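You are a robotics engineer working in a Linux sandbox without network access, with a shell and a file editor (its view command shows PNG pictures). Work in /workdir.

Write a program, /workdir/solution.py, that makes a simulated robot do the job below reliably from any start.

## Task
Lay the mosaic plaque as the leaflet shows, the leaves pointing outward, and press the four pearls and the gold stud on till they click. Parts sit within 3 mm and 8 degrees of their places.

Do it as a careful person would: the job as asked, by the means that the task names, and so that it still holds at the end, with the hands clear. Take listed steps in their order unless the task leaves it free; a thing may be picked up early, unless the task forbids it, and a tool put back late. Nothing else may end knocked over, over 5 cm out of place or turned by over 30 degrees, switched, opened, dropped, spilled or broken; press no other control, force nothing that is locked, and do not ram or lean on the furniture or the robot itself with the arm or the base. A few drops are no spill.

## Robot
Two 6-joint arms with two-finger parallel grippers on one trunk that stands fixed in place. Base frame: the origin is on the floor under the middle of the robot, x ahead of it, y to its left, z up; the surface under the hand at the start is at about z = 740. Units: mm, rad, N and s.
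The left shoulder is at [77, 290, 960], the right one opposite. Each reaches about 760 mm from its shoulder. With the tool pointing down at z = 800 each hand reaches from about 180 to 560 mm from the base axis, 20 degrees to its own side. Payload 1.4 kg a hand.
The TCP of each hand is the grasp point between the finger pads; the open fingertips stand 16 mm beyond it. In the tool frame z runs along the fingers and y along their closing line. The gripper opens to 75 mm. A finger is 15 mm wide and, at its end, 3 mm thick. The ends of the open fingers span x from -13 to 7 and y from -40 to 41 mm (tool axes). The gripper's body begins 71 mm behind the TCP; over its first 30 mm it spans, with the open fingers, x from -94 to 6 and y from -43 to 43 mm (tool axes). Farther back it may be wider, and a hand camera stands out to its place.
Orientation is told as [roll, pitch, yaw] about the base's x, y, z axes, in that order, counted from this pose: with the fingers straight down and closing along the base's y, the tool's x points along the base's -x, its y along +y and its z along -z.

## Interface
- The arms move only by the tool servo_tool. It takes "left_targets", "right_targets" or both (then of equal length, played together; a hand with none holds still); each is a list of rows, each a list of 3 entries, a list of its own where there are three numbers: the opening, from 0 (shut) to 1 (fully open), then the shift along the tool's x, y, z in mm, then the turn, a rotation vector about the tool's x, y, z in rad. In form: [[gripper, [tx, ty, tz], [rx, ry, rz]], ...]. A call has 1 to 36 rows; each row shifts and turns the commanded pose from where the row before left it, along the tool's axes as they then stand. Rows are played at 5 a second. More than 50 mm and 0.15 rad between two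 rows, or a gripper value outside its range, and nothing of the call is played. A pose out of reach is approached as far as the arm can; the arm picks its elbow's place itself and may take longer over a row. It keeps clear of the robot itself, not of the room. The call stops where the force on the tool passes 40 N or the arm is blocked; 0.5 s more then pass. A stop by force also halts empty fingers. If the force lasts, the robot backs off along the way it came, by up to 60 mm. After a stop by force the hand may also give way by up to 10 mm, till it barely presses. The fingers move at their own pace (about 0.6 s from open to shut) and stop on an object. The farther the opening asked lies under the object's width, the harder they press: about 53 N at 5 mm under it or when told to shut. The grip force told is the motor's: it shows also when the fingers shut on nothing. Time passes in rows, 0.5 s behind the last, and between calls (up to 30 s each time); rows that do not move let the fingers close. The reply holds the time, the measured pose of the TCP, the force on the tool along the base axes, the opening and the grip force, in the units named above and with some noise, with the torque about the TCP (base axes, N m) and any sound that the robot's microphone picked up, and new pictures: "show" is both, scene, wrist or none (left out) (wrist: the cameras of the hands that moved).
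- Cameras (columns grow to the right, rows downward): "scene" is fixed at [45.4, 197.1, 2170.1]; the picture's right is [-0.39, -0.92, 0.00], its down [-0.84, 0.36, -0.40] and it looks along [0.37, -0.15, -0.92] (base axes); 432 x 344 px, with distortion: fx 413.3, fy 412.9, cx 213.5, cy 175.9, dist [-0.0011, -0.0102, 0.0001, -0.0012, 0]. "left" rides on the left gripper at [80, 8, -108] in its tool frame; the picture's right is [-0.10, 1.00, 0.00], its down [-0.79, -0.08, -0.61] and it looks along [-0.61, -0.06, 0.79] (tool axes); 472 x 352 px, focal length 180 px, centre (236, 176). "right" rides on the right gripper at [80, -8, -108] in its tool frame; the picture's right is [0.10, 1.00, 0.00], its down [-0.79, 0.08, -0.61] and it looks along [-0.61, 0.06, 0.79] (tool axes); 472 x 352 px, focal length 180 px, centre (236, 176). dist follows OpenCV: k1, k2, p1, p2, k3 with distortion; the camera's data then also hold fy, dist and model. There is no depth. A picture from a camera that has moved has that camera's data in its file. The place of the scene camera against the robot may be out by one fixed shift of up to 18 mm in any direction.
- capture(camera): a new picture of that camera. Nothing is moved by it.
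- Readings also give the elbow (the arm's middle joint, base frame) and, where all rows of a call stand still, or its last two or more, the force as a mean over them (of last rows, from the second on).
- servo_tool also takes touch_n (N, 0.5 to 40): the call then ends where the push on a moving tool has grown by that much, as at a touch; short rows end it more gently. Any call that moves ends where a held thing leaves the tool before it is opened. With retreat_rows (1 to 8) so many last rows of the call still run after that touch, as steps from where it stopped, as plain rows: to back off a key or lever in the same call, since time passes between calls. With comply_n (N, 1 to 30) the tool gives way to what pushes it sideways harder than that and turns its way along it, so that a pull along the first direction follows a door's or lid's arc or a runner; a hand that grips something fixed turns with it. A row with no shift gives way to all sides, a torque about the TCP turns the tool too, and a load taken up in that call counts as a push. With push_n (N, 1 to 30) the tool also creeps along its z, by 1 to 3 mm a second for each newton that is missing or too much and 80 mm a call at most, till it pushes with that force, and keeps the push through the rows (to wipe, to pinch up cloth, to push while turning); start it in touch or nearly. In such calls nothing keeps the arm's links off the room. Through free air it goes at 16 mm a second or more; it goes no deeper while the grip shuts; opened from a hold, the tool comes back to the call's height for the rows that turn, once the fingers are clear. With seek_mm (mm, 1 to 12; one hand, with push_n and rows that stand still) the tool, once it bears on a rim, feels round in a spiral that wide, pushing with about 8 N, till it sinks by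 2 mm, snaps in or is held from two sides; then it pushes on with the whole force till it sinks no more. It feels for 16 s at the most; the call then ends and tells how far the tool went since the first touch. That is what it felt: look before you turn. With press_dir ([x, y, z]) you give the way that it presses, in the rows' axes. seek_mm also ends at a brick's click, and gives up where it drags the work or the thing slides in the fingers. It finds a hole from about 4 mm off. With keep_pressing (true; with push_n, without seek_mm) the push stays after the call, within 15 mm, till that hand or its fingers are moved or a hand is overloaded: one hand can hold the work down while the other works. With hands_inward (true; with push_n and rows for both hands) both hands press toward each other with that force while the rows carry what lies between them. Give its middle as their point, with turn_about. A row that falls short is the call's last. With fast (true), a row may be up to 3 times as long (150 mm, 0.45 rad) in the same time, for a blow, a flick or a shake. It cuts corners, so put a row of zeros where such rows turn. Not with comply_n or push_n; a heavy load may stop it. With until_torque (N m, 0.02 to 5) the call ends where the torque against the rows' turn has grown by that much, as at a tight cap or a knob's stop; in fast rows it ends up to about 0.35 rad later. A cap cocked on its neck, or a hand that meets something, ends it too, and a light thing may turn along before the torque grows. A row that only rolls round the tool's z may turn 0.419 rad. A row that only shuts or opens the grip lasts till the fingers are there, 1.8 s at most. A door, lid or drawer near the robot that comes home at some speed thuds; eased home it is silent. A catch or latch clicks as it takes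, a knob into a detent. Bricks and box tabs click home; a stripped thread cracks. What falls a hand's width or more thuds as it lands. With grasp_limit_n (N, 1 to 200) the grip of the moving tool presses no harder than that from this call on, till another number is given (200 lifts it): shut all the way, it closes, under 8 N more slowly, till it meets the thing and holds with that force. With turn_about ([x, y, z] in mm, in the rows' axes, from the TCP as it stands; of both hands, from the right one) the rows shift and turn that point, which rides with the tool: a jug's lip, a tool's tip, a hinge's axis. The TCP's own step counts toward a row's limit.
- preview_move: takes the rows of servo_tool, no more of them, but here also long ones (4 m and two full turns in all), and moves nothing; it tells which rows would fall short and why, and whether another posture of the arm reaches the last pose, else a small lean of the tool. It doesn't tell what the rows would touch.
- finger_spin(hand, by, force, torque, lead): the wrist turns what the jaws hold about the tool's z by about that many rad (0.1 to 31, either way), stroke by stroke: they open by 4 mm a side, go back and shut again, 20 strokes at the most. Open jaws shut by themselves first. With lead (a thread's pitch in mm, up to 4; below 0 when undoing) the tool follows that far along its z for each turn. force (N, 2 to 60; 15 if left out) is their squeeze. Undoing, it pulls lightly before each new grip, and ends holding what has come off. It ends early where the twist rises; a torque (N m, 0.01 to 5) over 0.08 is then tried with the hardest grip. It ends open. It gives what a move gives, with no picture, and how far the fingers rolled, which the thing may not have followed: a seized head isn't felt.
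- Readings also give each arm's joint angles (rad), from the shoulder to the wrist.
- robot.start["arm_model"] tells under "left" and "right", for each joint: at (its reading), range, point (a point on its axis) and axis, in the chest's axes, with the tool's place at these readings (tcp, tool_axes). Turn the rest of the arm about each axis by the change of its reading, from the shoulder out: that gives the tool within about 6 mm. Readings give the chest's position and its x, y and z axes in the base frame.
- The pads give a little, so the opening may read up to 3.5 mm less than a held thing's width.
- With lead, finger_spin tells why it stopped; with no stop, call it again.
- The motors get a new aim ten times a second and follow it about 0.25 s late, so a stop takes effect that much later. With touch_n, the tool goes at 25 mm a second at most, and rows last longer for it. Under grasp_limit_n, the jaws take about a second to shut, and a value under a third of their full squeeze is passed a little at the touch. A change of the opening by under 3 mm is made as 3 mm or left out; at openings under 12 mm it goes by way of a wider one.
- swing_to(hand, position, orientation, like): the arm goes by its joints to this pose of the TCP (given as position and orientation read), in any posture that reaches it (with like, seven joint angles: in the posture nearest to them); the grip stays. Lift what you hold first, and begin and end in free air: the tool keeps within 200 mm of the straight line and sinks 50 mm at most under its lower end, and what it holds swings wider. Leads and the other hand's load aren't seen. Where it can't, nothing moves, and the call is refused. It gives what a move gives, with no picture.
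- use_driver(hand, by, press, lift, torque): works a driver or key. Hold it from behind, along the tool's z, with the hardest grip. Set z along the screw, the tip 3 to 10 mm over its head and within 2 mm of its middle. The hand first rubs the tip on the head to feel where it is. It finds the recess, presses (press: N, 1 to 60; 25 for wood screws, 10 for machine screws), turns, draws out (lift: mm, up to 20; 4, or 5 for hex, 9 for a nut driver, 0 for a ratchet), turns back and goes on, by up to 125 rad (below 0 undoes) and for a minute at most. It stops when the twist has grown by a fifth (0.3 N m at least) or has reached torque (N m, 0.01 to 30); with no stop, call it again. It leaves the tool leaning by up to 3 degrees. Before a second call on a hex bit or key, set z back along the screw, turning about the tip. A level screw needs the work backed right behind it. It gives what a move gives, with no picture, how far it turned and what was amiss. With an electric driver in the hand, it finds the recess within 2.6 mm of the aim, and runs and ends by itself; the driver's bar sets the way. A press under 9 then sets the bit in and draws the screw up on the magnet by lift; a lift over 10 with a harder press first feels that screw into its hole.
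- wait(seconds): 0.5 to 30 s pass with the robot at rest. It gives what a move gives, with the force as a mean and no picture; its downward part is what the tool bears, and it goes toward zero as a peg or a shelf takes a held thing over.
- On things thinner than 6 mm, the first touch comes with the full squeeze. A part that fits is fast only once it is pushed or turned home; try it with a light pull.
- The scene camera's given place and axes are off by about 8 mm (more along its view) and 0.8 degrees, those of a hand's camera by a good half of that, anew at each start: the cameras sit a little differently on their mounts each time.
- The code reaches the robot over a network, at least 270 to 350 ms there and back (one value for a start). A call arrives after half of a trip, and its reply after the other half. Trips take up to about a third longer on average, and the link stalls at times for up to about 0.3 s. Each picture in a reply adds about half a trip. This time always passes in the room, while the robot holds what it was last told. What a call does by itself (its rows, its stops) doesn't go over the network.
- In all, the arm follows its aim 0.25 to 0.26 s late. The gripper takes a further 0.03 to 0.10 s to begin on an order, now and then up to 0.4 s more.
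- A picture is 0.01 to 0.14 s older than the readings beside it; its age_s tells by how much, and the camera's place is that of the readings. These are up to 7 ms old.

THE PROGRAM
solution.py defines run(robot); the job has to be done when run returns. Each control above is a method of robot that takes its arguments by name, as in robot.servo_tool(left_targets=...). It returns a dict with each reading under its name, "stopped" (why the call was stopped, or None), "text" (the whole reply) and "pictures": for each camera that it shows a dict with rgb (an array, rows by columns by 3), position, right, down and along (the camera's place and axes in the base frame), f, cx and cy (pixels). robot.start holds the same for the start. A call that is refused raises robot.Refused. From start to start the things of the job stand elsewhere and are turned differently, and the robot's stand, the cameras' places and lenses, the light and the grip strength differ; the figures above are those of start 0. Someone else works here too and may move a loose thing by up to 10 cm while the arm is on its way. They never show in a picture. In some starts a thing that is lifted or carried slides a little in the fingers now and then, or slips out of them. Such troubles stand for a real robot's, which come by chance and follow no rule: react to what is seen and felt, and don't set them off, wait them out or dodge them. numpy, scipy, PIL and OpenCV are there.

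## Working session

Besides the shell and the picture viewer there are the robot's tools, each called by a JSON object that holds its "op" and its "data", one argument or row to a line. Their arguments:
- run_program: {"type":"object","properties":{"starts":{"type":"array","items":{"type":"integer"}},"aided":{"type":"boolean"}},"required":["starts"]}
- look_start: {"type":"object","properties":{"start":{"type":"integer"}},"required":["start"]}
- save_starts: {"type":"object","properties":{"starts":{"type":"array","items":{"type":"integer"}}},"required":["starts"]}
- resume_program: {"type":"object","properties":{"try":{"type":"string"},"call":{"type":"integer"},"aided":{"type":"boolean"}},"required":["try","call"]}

Start 0 reads:
t: 0.0
left_position: [300.3, 138.6, 960.7]
left_orientation: [0.005, 0.019, -0.007]
left_ft_force: [0.5, 0.7, 0.6]
left_moment: [0.01, 0.04, -0.01]
left_finger_gap: 75.0
left_finger_force: 0.1
left_joint angles: [0.515, 0.229, 0.0, 1.649, 1.283, 1.567, 0.508]
left_elbow: [130.0, 261.0, 1217.0]
right_position: [250.3, -482.4, 959.5]
right_orientation: [-0.014, 0.002, -0.004]
right_ft_force: [1.1, 0.1, 0.6]
right_moment: [-0.02, -0.02, -0.01]
right_finger_gap: 75.0
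right_finger_force: 0.1
right_joint angles: [-0.654, 0.091, 0.0, 1.812, 1.232, 1.583, -0.651]
right_elbow: [94.9, -326.8, 1222.9]
chest position: [0.1, -0.0, 960.1]
chest axes: [[1.0, -0.0004, 0.0], [0.0004, 1.0, 0.0], [0.0, 0.0, 1.0]]
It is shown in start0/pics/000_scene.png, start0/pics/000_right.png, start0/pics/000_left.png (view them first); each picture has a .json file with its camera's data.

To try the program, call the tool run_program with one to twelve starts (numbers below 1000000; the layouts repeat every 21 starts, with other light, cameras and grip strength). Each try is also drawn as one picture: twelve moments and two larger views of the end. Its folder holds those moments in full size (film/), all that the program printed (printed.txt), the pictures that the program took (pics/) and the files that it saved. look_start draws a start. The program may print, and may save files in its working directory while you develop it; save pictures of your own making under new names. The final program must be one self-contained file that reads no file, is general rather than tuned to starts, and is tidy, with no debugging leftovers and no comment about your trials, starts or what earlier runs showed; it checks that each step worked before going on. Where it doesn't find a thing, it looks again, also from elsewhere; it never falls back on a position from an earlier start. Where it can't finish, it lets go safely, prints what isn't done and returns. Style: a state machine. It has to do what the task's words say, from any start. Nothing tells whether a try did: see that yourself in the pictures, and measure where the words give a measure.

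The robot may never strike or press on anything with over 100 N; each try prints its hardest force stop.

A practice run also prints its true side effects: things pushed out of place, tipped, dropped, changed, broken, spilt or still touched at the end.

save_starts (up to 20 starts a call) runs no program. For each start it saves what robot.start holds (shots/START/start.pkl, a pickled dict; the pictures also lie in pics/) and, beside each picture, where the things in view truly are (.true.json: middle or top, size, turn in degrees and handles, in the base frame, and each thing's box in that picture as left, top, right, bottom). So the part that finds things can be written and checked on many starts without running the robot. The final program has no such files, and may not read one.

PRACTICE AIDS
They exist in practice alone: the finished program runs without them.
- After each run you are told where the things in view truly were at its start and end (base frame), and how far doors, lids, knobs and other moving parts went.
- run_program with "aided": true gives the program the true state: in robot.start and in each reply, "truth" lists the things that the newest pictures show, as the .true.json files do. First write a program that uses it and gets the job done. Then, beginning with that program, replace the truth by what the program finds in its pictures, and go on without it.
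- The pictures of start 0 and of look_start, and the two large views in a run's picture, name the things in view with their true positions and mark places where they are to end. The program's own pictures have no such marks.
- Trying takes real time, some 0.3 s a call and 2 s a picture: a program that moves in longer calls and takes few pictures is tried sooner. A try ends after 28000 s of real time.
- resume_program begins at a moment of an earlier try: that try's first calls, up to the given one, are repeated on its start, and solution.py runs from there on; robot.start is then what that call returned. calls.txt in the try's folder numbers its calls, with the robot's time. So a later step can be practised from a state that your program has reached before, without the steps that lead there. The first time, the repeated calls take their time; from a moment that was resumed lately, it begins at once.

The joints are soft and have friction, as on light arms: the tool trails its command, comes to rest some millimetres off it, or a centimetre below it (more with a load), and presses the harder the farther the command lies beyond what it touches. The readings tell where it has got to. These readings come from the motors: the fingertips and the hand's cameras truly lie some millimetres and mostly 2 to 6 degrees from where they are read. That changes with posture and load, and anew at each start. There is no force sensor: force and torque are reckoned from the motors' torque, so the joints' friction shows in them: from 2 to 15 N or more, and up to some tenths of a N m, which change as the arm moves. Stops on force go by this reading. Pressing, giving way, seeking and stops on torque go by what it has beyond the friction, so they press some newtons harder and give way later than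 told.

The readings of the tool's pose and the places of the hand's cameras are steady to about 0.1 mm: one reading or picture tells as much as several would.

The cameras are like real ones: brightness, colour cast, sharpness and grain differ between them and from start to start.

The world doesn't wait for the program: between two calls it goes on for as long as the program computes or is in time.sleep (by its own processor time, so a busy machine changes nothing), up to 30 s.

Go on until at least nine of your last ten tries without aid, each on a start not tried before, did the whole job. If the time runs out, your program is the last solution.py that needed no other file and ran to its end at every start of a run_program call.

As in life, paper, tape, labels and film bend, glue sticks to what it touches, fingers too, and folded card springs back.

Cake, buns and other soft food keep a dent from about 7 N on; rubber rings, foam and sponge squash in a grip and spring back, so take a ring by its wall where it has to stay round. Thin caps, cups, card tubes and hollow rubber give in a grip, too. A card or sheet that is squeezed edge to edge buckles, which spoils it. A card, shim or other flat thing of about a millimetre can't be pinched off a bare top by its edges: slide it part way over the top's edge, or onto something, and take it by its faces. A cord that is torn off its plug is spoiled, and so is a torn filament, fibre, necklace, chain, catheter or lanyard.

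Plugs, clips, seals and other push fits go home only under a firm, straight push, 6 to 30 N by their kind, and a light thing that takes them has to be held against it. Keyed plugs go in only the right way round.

```bash
cd /workdir; ls -laR . | head -50; cat start0/pics/*.json; nproc; free -g; python3 -V; pip list 2>/dev/null
```

```text
.:
total 16
drwxr-xr-x  4 agent agent 4096 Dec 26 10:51 .
drwxr-xr-x 22 root  root  4096 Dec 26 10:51 ..
drwxr-xr-x  2 agent agent 4096 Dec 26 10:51 pics
drwxr-xr-x  3 agent agent 4096 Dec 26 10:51 start0

./pics:
total 8
drwxr-xr-x 2 agent agent 4096 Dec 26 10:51 .
drwxr-xr-x 4 agent agent 4096 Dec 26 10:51 ..

./start0:
total 12
drwxr-xr-x 3 agent agent 4096 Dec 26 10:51 .
drwxr-xr-x 4 agent agent 4096 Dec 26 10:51 ..
drwxr-xr-x 2 agent agent 4096 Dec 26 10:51 pics

./start0/pics:
total 696
drwxr-xr-x 2 agent agent   4096 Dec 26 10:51 .
drwxr-xr-x 3 agent agent   4096 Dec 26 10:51 ..
-rw-r--r-- 1 agent agent    195 Jan  1  1970 000_left.json
-rw-r--r-- 1 agent agent 234566 Jan  1  1970 000_left.png
-rw-r--r-- 1 agent agent    197 Jan  1  1970 000_right.json
-rw-r--r-- 1 agent agent 209071 Jan  1  1970 000_right.png
-rw-r--r-- 1 agent agent    273 Jan  1  1970 000_scene.json
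-rw-r--r-- 1 agent agent 241389 Jan  1  1970 000_scene.png
{"position": [223.0, 146.3, 1070.1], "right": [0.1037, 0.9946, 0.004], "down": [0.7978, -0.0856, 0.5968], "along": [0.5939, -0.0588, -0.8024], "f": 180.5, "cx": 236.0, "cy": 176.0, "age_s": 0.05}{"position": [170.4, -488.1, 1067.6], "right": [-0.0951, 0.9954, -0.0142], "down": [0.7882, 0.084, 0.6096], "along": [0.6081, 0.0468, -0.7926], "f": 180.5, "cx": 236.0, "cy": 176.0, "age_s": 0.039}{"position": [45.4, 197.1, 2170.1], "right": [-0.3881, -0.9216, 0.0], "down": [-0.845, 0.3558, -0.3993], "along": [0.368, -0.155, -0.9168], "f": 413.3, "cx": 213.5, "cy": 175.9, "fy": 412.9, "dist": [-0.0011, -0.0102, 0.0001, -0.0012, 0], "model": "radial", "age_s": 0.044}2
               total        used        free      shared  buff/cache   available
Mem:               3           0           3           0           0           3
Swap:              0           0           0
Python 3.13.15
```

View /workdir/start0/pics/000_scene.png

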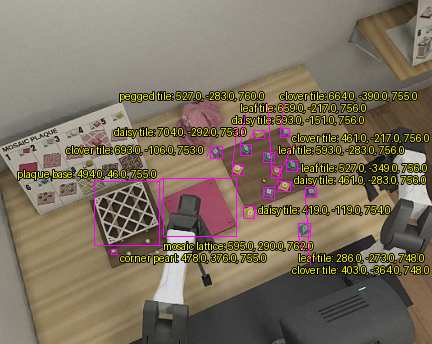

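View /workdir/start0/pics/000_right.png

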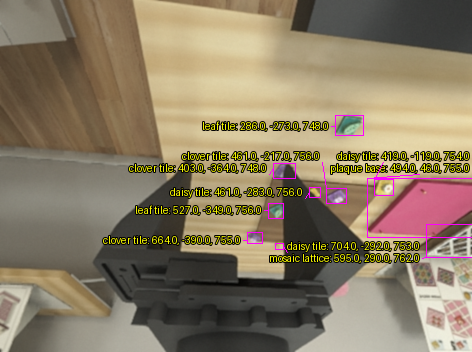

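View /workdir/start0/pics/000_left.png

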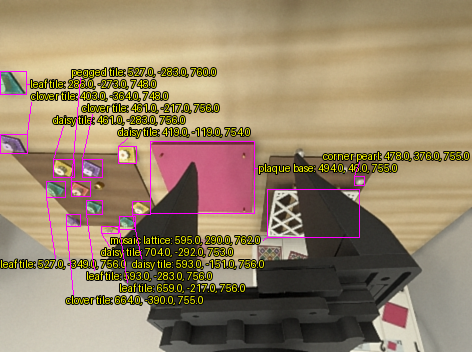

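{"op": "save_starts", "data": {
  "starts": [0,1,2,3,4,5,6,7,8,9,10,11,12,13,14,15,16,17,18,19]
}}

```text
shots/0: start.pkl, pics/000_scene.true.json, pics/000_right.true.json, pics/000_left.true.json
shots/1: start.pkl, pics/000_scene.true.json, pics/000_right.true.json, pics/000_left.true.json
shots/2: start.pkl, pics/000_scene.true.json, pics/000_right.true.json, pics/000_left.true.json
shots/3: start.pkl, pics/000_scene.true.json, pics/000_right.true.json, pics/000_left.true.json
shots/4: start.pkl, pics/000_scene.true.json, pics/000_right.true.json, pics/000_left.true.json
shots/5: start.pkl, pics/000_scene.true.json, pics/000_right.true.json, pics/000_left.true.json
shots/6: start.pkl, pics/000_scene.true.json, pics/000_right.true.json, pics/000_left.true.json
shots/7: start.pkl, pics/000_scene.true.json, pics/000_right.true.json, pics/000_left.true.json
shots/8: start.pkl, pics/000_scene.true.json, pics/000_right.true.json, pics/000_left.true.json
shots/9: start.pkl, pics/000_scene.true.json, pics/000_right.true.json, pics/000_left.true.json
shots/10: start.pkl, pics/000_scene.true.json, pics/000_right.true.json, pics/000_left.true.json
shots/11: start.pkl, pics/000_scene.true.json, pics/000_right.true.json, pics/000_left.true.json
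shots/12: start.pkl, pics/000_scene.true.json, pics/000_right.true.json, pics/000_left.true.json
shots/13: start.pkl, pics/000_scene.true.json, pics/000_right.true.json, pics/000_left.true.json
shots/14: start.pkl, pics/000_scene.true.json, pics/000_right.true.json, pics/000_left.true.json
shots/15: start.pkl, pics/000_scene.true.json, pics/000_right.true.json, pics/000_left.true.json
shots/16: start.pkl, pics/000_scene.true.json, pics/000_right.true.json, pics/000_left.true.json
shots/17: start.pkl, pics/000_scene.true.json, pics/000_right.true.json, pics/000_left.true.json
shots/18: start.pkl, pics/000_scene.true.json, pics/000_right.true.json, pics/000_left.true.json
shots/19: start.pkl, pics/000_scene.true.json, pics/000_right.true.json, pics/000_left.true.json
```

{"op": "look_start", "data": {
  "start": 1
}}

```text
t: 0.0
left_position: [258.5, 80.4, 1009.1]
left_orientation: [0.01, 0.012, -0.003]
left_ft_force: [0.8, 0.3, -0.2]
left_moment: [-0.05, -0.02, -0.02]
left_finger_gap: 75.0
left_finger_force: 0.0
left_joint angles: [0.737, 0.232, 0.0, 1.45, 1.475, 1.571, 0.731]
left_elbow: [120.1, 246.1, 1217.2]
right_position: [256.3, -469.4, 1008.8]
right_orientation: [-0.012, 0.004, -0.002]
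right_ft_force: [0.5, -0.3, -0.6]
right_moment: [-0.02, -0.02, -0.05]
right_finger_gap: 75.0
right_finger_force: 0.1
right_joint angles: [-0.607, 0.084, 0.0, 1.623, 1.429, 1.583, -0.606]
right_elbow: [93.9, -324.0, 1223.2]
chest position: [-0.1, -0.0, 960.0]
chest axes: [[1.0, -0.0004, 0.0], [0.0004, 1.0, 0.0], [0.0, 0.0, 1.0]]
pictures: runs/002_start1/pics/000_scene.png, runs/002_start1/pics/000_right.png, runs/002_start1/pics/000_left.png
```

```bash
cd /workdir; ls -R shots/0 runs; python3 -c "
import json
for c in ['scene']:
    d=json.load(open(f'shots/0/pics/000_{c}.true.json'))
    print(type(d))
    for x in (d if isinstance(d,list) else d.items()): print(x)
import pickle
s=pickle.load(open('shots/0/start.pkl','rb'))
for k,v in s.items():
    if k!='pictures': print(k,':',v)
print({k:{kk:(vv if kk!='rgb' else vv.shape) for kk,vv in v.items()} for k,v in s['pictures'].items()})
import cv2,scipy,numpy; print(cv2.__version__,scipy.__version__,numpy.__version__)
"; python3 -c "import matplotlib" ; python3 -c "import mujoco"; python3 -c "import torch"; python3 -c "import sklearn"; which gcc g++ cc
```

```text
runs:
002_start1

runs/002_start1:
pics

runs/002_start1/pics:
000_left.json
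000_left.png
000_right.json
000_right.png
000_scene.json
000_scene.png

shots/0:
pics
start.pkl

shots/0/pics:
000_left.json
000_left.png
000_left.true.json
000_right.json
000_right.png
000_right.true.json
000_scene.json
000_scene.png
000_scene.true.json
<class 'dict'>
('time_s', 0.0)
('things', [{'name': 'plaque base', 'centre': [494.0, 46.0, 755.0], 'size': [204.0, 204.0, 30.0], 'yaw': -89.0, 'tilt': 0, 'foot_top_z': [740.0, 770.0], 'box': [163, 178, 236, 236]}, {'name': 'mosaic lattice', 'centre': [595.0, 290.0, 762.0], 'size': [184.0, 184.0, 5.0], 'yaw': -90.0, 'tilt': 0, 'foot_top_z': [760.0, 765.0], 'box': [94, 181, 159, 245]}, {'name': 'daisy tile', 'centre': [419.0, -119.0, 754.0], 'size': [48.0, 48.0, 16.0], 'yaw': 130.0, 'tilt': 26, 'foot_top_z': [732.0, 776.0], 'box': [243, 206, 254, 218]}, {'name': 'daisy tile', 'centre': [461.0, -283.0, 756.0], 'size': [48.0, 48.0, 16.0], 'yaw': 0.0, 'tilt': 0, 'foot_top_z': [748.0, 764.0], 'box': [278, 181, 290, 191]}, {'name': 'daisy tile', 'centre': [704.0, -292.0, 753.0], 'size': [48.0, 48.0, 16.0], 'yaw': 47.0, 'tilt': 21, 'foot_top_z': [733.0, 773.0], 'box': [253, 130, 264, 138]}, {'name': 'daisy tile', 'centre': [593.0, -151.0, 756.0], 'size': [48.0, 48.0, 16.0], 'yaw': -7.0, 'tilt': 0, 'foot_top_z': [748.0, 764.0], 'box': [232, 164, 243, 175]}, {'name': 'leaf tile', 'centre': [286.0, -273.0, 748.0], 'size': [48.0, 48.0, 16.0], 'yaw': 44.0, 'tilt': 0, 'foot_top_z': [740.0, 756.0], 'box': [298, 223, 310, 236]}, {'name': 'leaf tile', 'centre': [527.0, -349.0, 756.0], 'size': [48.0, 48.0, 16.0], 'yaw': -92.0, 'tilt': 0, 'foot_top_z': [748.0, 764.0], 'box': [286, 160, 297, 171]}, {'name': 'leaf tile', 'centre': [593.0, -283.0, 756.0], 'size': [48.0, 48.0, 16.0], 'yaw': -85.0, 'tilt': 0, 'foot_top_z': [748.0, 764.0], 'box':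 [263, 152, 274, 162]}, {'name': 'leaf tile', 'centre': [659.0, -217.0, 756.0], 'size': [48.0, 48.0, 16.0], 'yaw': -95.0, 'tilt': 0, 'foot_top_z': [748.0, 764.0], 'box': [240, 144, 251, 155]}, {'name': 'clover tile', 'centre': [461.0, -217.0, 756.0], 'size': [48.0, 48.0, 16.0], 'yaw': -84.0, 'tilt': 0, 'foot_top_z': [748.0, 764.0], 'box': [263, 187, 274, 198]}, {'name': 'clover tile', 'centre': [403.0, -364.0, 748.0], 'size': [48.0, 48.0, 16.0], 'yaw': -62.0, 'tilt': 0, 'foot_top_z': [740.0, 756.0], 'box': [305, 187, 316, 197]}, {'name': 'clover tile', 'centre': [693.0, -106.0, 753.0], 'size': [48.0, 48.0, 16.0], 'yaw': 46.0, 'tilt': 20, 'foot_top_z': [734.0, 772.0], 'box': [210, 146, 222, 158]}, {'name': 'clover tile', 'centre': [664.0, -390.0, 755.0], 'size': [48.0, 48.0, 16.0], 'yaw': 114.0, 'tilt': 21, 'foot_top_z': [736.0, 773.0], 'box': [280, 128, 289, 137]}, {'name': 'pegged tile', 'centre': [527.0, -283.0, 760.0], 'size': [48.0, 48.0, 23.0], 'yaw': -91.0, 'tilt': 0, 'foot_top_z': [748.0, 771.0], 'box': [271, 166, 281, 177]}, {'name': 'corner pearl', 'centre': [478.0, 376.0, 755.0], 'size': [16.0, 16.0, 15.0], 'yaw': 25.0, 'tilt': 0, 'foot_top_z': [748.0, 763.0], 'box': [111, 249, 116, 254]}])
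stopped : None
text : t: 0.0
left_position: [300.3, 138.6, 960.7]
left_orientation: [0.005, 0.019, -0.007]
left_ft_force: [0.5, 0.7, 0.6]
left_moment: [0.01, 0.04, -0.01]
left_finger_gap: 75.0
left_finger_force: 0.1
left_joint angles: [0.515, 0.229, 0.0, 1.649, 1.283, 1.567, 0.508]
left_elbow: [130.0, 261.0, 1217.0]
right_position: [250.3, -482.4, 959.5]
right_orientation: [-0.014, 0.002, -0.004]
right_ft_force: [1.1, 0.1, 0.6]
right_moment: [-0.02, -0.02, -0.01]
right_finger_gap: 75.0
right_finger_force: 0.1
right_joint angles: [-0.654, 0.091, 0.0, 1.812, 1.232, 1.583, -0.651]
right_elbow: [94.9, -326.8, 1222.9]
chest position: [0.1, -0.0, 960.1]
chest axes: [[1.0, -0.0004, 0.0], [0.0004, 1.0, 0.0], [0.0, 0.0, 1.0]]
t : 0.0
left_position : [300.3, 138.6, 960.7]
left_orientation : [0.005, 0.019, -0.007]
left_ft_force : [0.5, 0.7, 0.6]
left_moment : [0.01, 0.04, -0.01]
left_finger_gap : 75.0
left_finger_force : 0.1
left_joint angles : [0.515, 0.229, 0.0, 1.649, 1.283, 1.567, 0.508]
left_elbow : [130.0, 261.0, 1217.0]
right_position : [250.3, -482.4, 959.5]
right_orientation : [-0.014, 0.002, -0.004]
right_ft_force : [1.1, 0.1, 0.6]
right_moment : [-0.02, -0.02, -0.01]
right_finger_gap : 75.0
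right_finger_force : 0.1
right_joint angles : [-0.654, 0.091, 0.0, 1.812, 1.232, 1.583, -0.651]
right_elbow : [94.9, -326.8, 1222.9]
chest position : [0.1, -0.0, 960.1]
chest axes : [[1.0, -0.0004, 0.0], [0.0004, 1.0, 0.0], [0.0, 0.0, 1.0]]
arm_model : {'left': {'at': [0.51487, 0.22899, 0.0, 1.65021, 1.28194, 1.56678, 0.50772], 'range': [[-2.58309, 3.01942], [-1.53589, 2.05949], [0.0, 0.0], [0.03491, 3.05433], [-1.53589, 1.53589], [0.03491, 3.10669], [-2.05949, 2.05949]], 'point': [[60.0, 300.0, -40.9], [77.4, 290.1, 0.0], [77.4, 290.1, 0.0], [129.6, 260.6, 257.1], [348.6, 136.7, 239.9], [381.7, 118.0, 165.1], [346.7, 137.6, 130.6]], 'axis': [[0.0, 0.0, -1.0], [0.4924, 0.8703, 0.0], [0.0, 0.0, 0.0], [0.4924, 0.8703, 0.0], [0.4924, 0.8703, 0.0], [0.8702, -0.4924, -0.0196], [0.0191, -0.0061, 0.9998]], 'slides': [False, False, False, False, False, False, False], 'tcp': [300.2, 138.8, 0.5], 'tool_axes': [[-0.9998, 0.0071, 0.0191], [0.0072, 1.0, 0.006], [-0.0191, 0.0061, -0.9998]]}, 'right': {'at': [-0.65415, 0.09146, 0.0, 1.8113, 1.2315, 1.58371, -0.65101], 'range': [[-2.58309, 3.01942], [-1.53589, 2.05949], [0.0, 0.0], [0.03491, 3.05433], [-1.53589, 1.53589], [0.03491, 3.10669], [-2.05949, 2.05949]], 'point': [[60.0, -300.0, -40.9], [75.9, -312.2, 0.0], [75.9, -312.2, 0.0], [95.0, -326.8, 262.9], [294.3, -479.7, 239.7], [326.1, -504.1, 166.0], [294.7, -480.5, 130.4]], 'axis': [[0.0, 0.0, 1.0], [0.6085, 0.7935, 0.0], [0.0, 0.0, 0.0], [0.6085, 0.7935, 0.0], [0.6085, 0.7935, 0.0], [-0.7935, 0.6085, -0.0071], [-0.0022, -0.0145, -0.9999]], 'slides': [False, False, False, False, False, False, False], 'tcp': [250.4, -482.3, -0.4], 'tool_axes': [[-1.0, 0.0034, 0.0021], [0.0033, 0.9999, -0.0145], [-0.0022, -0.0145, -0.9999]]}}
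{'scene': {'position': array([  45.4,  197.1, 2170.1]), 'right': array([-0.3881, -0.9216,  0.    ]), 'down': array([-0.845 ,  0.3558, -0.3993]), 'along': array([ 0.368 , -0.155 , -0.9168]), 'f': 413.3, 'cx': 213.5, 'cy': 175.9, 'fy': 412.9, 'dist': array([-0.0011, -0.0102,  0.0001, -0.0012,  0.    ]), 'model': 'radial', 'age_s': 0.044, 'rgb': (344, 432, 3)}, 'right': {'position': array([ 170.4, -488.1, 1067.6]), 'right': array([-0.0951,  0.9954, -0.0142]), 'down': array([0.7882, 0.084 , 0.6096]), 'along': array([ 0.6081,  0.0468, -0.7926]), 'f': 180.5, 'cx': 236.0, 'cy': 176.0, 'age_s': 0.039, 'rgb': (352, 472, 3)}, 'left': {'position': array([ 223. ,  146.3, 1070.1]), 'right': array([0.1037, 0.9946, 0.004 ]), 'down': array([ 0.7978, -0.0856,  0.5968]), 'along': array([ 0.5939, -0.0588, -0.8024]), 'f': 180.5, 'cx': 236.0, 'cy': 176.0, 'age_s': 0.05, 'rgb': (352, 472, 3)}}
4.12.0 1.16.1 2.3.5Traceback (most recent call last):
  File "<string>", line 1, in <module>
    import matplotlib
ModuleNotFoundError: No module named 'matplotlib'
Traceback (most recent call last):
  File "<string>", line 1, in <module>
    import torch
ModuleNotFoundError: No module named 'torch'
Traceback (most recent call last):
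  File "<string>", line 1, in <module>
    import sklearn
ModuleNotFoundError: No module named 'sklearn'
which: no gcc in (/usr/local/sbin:/usr/local/bin:/usr/sbin:/usr/bin:/sbin:/bin)
which: no g++ in (/usr/local/sbin:/usr/local/bin:/usr/sbin:/usr/bin:/sbin:/bin)
which: no cc in (/usr/local/sbin:/usr/local/bin:/usr/sbin:/usr/bin:/sbin:/bin)
```

```bash
cd /workdir; mkdir -p v; python3 -c "
import cv2
for s in [0,1]:
  im=cv2.imread(f'shots/{s}/pics/000_scene.png'); cv2.imwrite(f'v/s{s}.png',cv2.resize(im,None,fx=3,fy=3,interpolation=cv2.INTER_CUBIC))
  im=cv2.imread(f'shots/{s}/pics/000_left.png'); cv2.imwrite(f'v/l{s}.png',cv2.resize(im,None,fx=3,fy=3,interpolation=cv2.INTER_CUBIC))
"
```

```text
(no output)
```

View /workdir/v/s0.png

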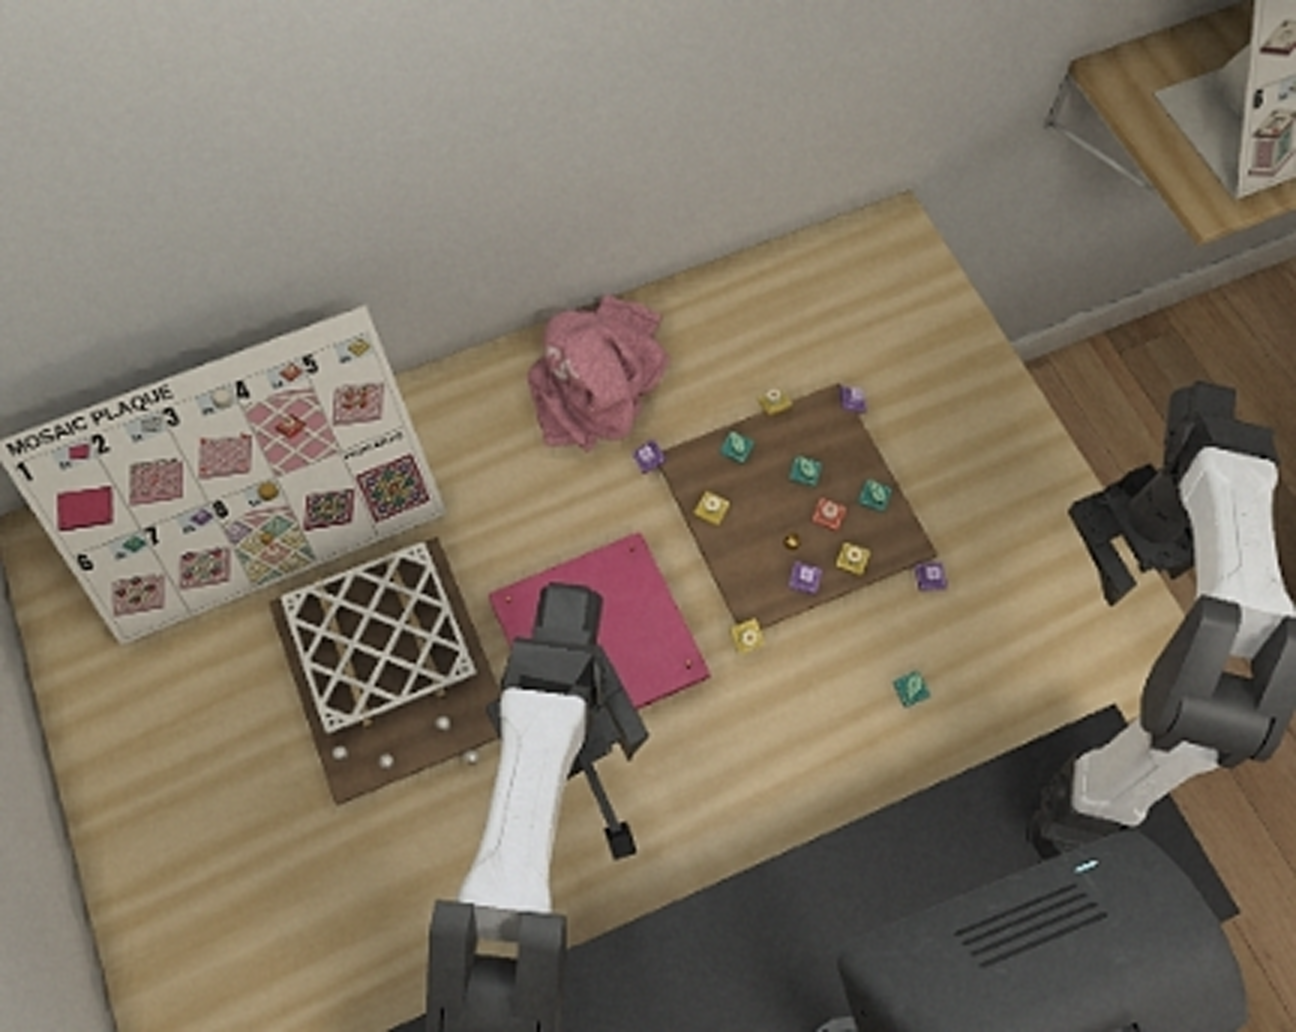

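View /workdir/v/l0.png

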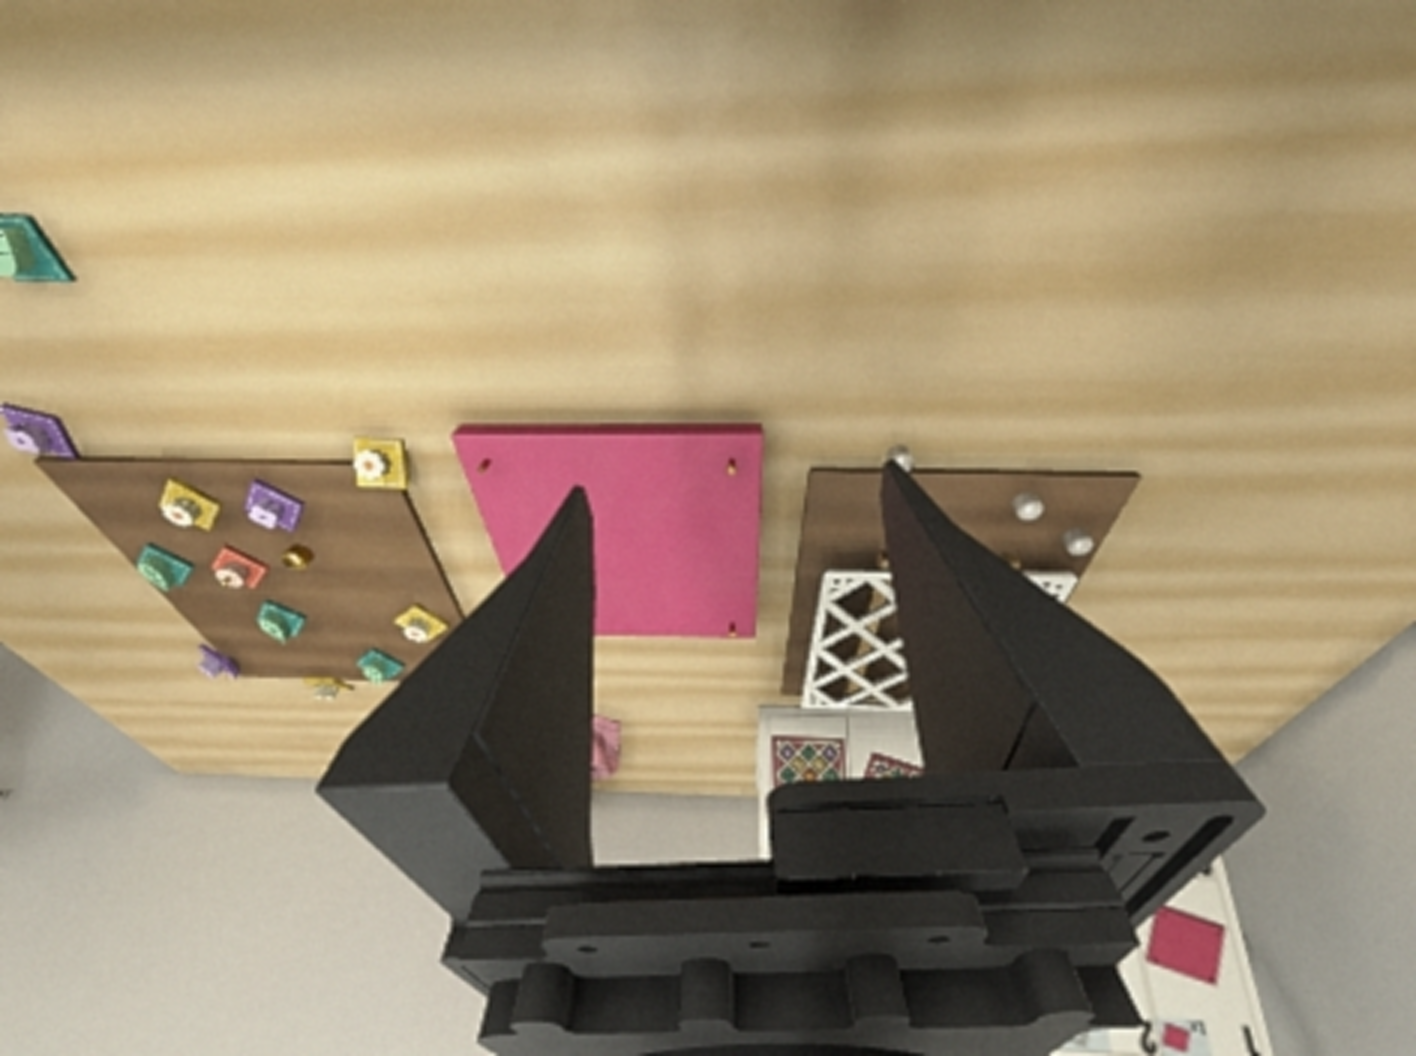

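```bash
cd /workdir; python3 -c "
import cv2,numpy as np
for k in range(0,20,4):
  ims=[]
  for s in range(k,k+4):
    im=cv2.imread(f'shots/{s}/pics/000_scene.png'); im=cv2.resize(im,None,fx=2,fy=2,interpolation=cv2.INTER_CUBIC); cv2.putText(im,str(s),(10,30),0,1,(0,0,255),2); ims.append(im)
  cv2.imwrite(f'v/m{k}.png',np.vstack([np.hstack(ims[:2]),np.hstack(ims[2:])]))
"
python3 -c "
import json
for s in range(20):
    T={}
    for c in ['scene','left','right']:
        for t in json.load(open(f'shots/{s}/pics/000_{c}.true.json'))['things']:
            T[(t['name'],tuple(t['centre']))]=t
    print('--',s)
    for k in sorted(T):
        t=T[k]; print('  ',t['name'],t['centre'],t['yaw'],t['tilt'], t['size'] if s==1 else '', {kk:v for kk,v in t.items() if kk not in('name','centre','size','yaw','tilt','foot_top_z','box')} or '')
" > truth.txt; head -120 truth.txt
```

```text
-- 0
   clover tile [403.0, -364.0, 748.0] -62.0 0  
   clover tile [461.0, -217.0, 756.0] -84.0 0  
   clover tile [664.0, -390.0, 755.0] 114.0 21  
   clover tile [693.0, -106.0, 753.0] 46.0 20  
   corner pearl [478.0, 376.0, 755.0] 25.0 0  
   daisy tile [419.0, -119.0, 754.0] 130.0 26  
   daisy tile [461.0, -283.0, 756.0] 0.0 0  
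   daisy tile [593.0, -151.0, 756.0] -7.0 0  
   daisy tile [704.0, -292.0, 753.0] 47.0 21  
   leaf tile [286.0, -273.0, 748.0] 44.0 0  
   leaf tile [527.0, -349.0, 756.0] -92.0 0  
   leaf tile [593.0, -283.0, 756.0] -85.0 0  
   leaf tile [659.0, -217.0, 756.0] -95.0 0  
   mosaic lattice [595.0, 290.0, 762.0] -90.0 0  
   pegged tile [527.0, -283.0, 760.0] -91.0 0  
   plaque base [494.0, 46.0, 755.0] -89.0 0  
-- 1
   clover tile [350.0, -229.0, 748.0] 16.0 0 [48.0, 48.0, 16.0] 
   clover tile [461.0, -167.0, 756.0] -84.0 0 [48.0, 48.0, 16.0] 
   clover tile [527.0, -101.0, 756.0] -84.0 0 [48.0, 48.0, 16.0] 
   clover tile [593.0, -167.0, 756.0] 180.0 0 [48.0, 48.0, 16.0] 
   corner pearl [447.0, 405.0, 755.0] -173.0 0 [16.0, 16.0, 15.0] 
   daisy tile [415.0, -307.0, 753.0] 145.0 17 [48.0, 48.0, 16.0] 
   daisy tile [527.0, -167.0, 756.0] 7.0 0 [48.0, 48.0, 16.0] 
   daisy tile [593.0, -101.0, 756.0] -7.0 0 [48.0, 48.0, 16.0] 
   daisy tile [673.0, -270.0, 756.0] -114.0 0 [48.0, 48.0, 16.0] 
   leaf tile [363.0, -144.0, 748.0] 61.0 0 [48.0, 48.0, 16.0] 
   leaf tile [527.0, -299.0, 756.0] -92.0 0 [48.0, 48.0, 16.0] 
   leaf tile [593.0, -233.0, 756.0] -85.0 0 [48.0, 48.0, 16.0] 
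   leaf tile [669.0, -126.0, 756.0] -109.0 0 [48.0, 48.0, 16.0] 
   mosaic lattice [593.0, 345.0, 762.0] -83.0 0 [184.0, 184.0, 5.0] 
   pegged tile [527.0, -233.0, 760.0] -91.0 0 [48.0, 48.0, 23.0] 
   plaque base [507.0, 74.0, 755.0] -93.0 0 [204.0, 204.0, 30.0] 
-- 2
   clover tile [275.0, -126.0, 748.0] -139.0 0  
   clover tile [411.0, -249.0, 756.0] -179.0 0  
   clover tile [477.0, -51.0, 756.0] -84.0 0  
   clover tile [543.0, -117.0, 756.0] 180.0 0  
   corner pearl [428.0, 454.0, 755.0] -165.0 0  
   daisy tile [411.0, -183.0, 756.0] 0.0 0  
   daisy tile [477.0, -117.0, 756.0] 7.0 0  
   daisy tile [543.0, -51.0, 756.0] -7.0 0  
   daisy tile [596.0, -265.0, 756.0] -4.0 0  
   leaf tile [368.0, -43.0, 754.0] -149.0 19  
   leaf tile [493.0, -257.0, 756.0] -83.0 0  
   leaf tile [543.0, -183.0, 756.0] -85.0 0  
   leaf tile [624.0, -109.0, 756.0] -164.0 0  
   mosaic lattice [545.0, 390.0, 762.0] -90.0 0  
   pegged tile [629.0, -187.0, 760.0] 104.0 0  
   plaque base [407.0, 136.0, 755.0] 102.0 0  
-- 3
   clover tile [261.0, 30.0, 748.0] 101.0 0  
   clover tile [366.0, -224.0, 754.0] -165.0 16  
   clover tile [477.0, -1.0, 756.0] -84.0 0  
   clover tile [543.0, -67.0, 756.0] 180.0 0  
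   corner pearl [406.0, 502.0, 755.0] 121.0 0  
   daisy tile [293.0, -147.0, 748.0] 170.0 0  
   daisy tile [477.0, -67.0, 756.0] 7.0 0  
   daisy tile [536.0, -221.0, 756.0] -9.0 0  
   daisy tile [564.0, 33.0, 756.0] -103.0 0  
   leaf tile [411.0, -1.0, 756.0] -178.0 0  
   leaf tile [543.0, -133.0, 756.0] -85.0 0  
   leaf tile [609.0, -67.0, 756.0] -95.0 0  
   leaf tile [651.0, -210.0, 754.0] -133.0 25  
   mosaic lattice [545.0, 440.0, 762.0] -90.0 0  
   pegged tile [477.0, -133.0, 760.0] -91.0 0  
   plaque base [444.0, 200.0, 755.0] -87.0 0  
-- 4
   clover tile [427.0, -143.0, 756.0] -30.0 0  
   clover tile [461.0, -299.0, 756.0] -179.0 0  
   clover tile [593.0, -167.0, 756.0] 180.0 0  
   clover tile [684.0, -77.0, 756.0] -50.0 0  
   corner pearl [457.0, 418.0, 755.0] -178.0 0  
   daisy tile [461.0, -233.0, 756.0] 0.0 0  
   daisy tile [527.0, -167.0, 756.0] 7.0 0  
   daisy tile [598.0, -73.0, 756.0] -97.0 0  
   daisy tile [680.0, -311.0, 756.0] -16.0 0  
   leaf tile [284.0, -197.0, 748.0] 149.0 0  
   leaf tile [576.0, -324.0, 756.0] 116.0 0  
   leaf tile [593.0, -233.0, 756.0] -85.0 0  
   leaf tile [659.0, -167.0, 756.0] -95.0 0  
   mosaic lattice [597.0, 346.0, 762.0] -88.0 0  
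   pegged tile [527.0, -233.0, 760.0] -91.0 0  
   plaque base [502.0, 73.0, 755.0] -90.0 0  
-- 5
   clover tile [395.0, -423.0, 756.0] 135.0 0  
   clover tile [411.0, -267.0, 756.0] -84.0 0  
   clover tile [477.0, -201.0, 756.0] -84.0 0  
   clover tile [543.0, -267.0, 756.0] 180.0 0  
   corner pearl [408.0, 318.0, 755.0] 180.0 0  
   daisy tile [411.0, -333.0, 756.0] 0.0 0  
   daisy tile [477.0, -267.0, 756.0] 7.0 0  
   daisy tile [525.0, -411.0, 756.0] 46.0 0  
   daisy tile [624.0, -432.0, 756.0] -93.0 0  
   leaf tile [259.0, -191.0, 748.0] 117.0 0  
   leaf tile [543.0, -333.0, 756.0] -85.0 0  
   leaf tile [627.0, -261.0, 756.0] -84.0 0  
   leaf tile [655.0, -346.0, 753.0] -109.0 16  
   mosaic lattice [545.0, 240.0, 762.0] -90.0 0  
   pegged tile [338.0, -314.0, 752.0] -179.0 0  
   plaque base [415.0, -10.0, 755.0] -179.0 0  
-- 6
   clover tile [411.0, -199.0, 756.0] -179.0 0  
   clover tile [411.0, -67.0, 756.0] -84.0 0  
   clover tile [477.0, -1.0, 756.0] -84.0 0  
   clover tile [543.0, -67.0, 756.0] 180.0 0  
   corner pearl [431.0, 519.0, 755.0] 102.0 0  
   daisy tile [338.0, -173.0, 748.0] -154.0 0  
   daisy tile [477.0, -67.0, 756.0] 7.0 0  
   daisy tile [543.0, -199.0, 756.0] 8.0 0  
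   daisy tile [543.0, -1.0, 756.0] -7.0 0  
   leaf tile [244.0, 13.0, 748.0] 176.0 0  
   leaf tile [477.0, -199.0, 756.0] -92.0 0  
   leaf tile [609.0, -67.0, 756.0] -95.0 0  
   leaf tile [628.0, -175.0, 756.0] 21.0 0  
   mosaic lattice [545.0, 440.0, 762.0] -90.0 0  
   pegged tile [477.0, -133.0, 760.0] -91.0 0  
   plaque base [472.0, 179.0, 755.0] -84.0 0  
-- 7
```

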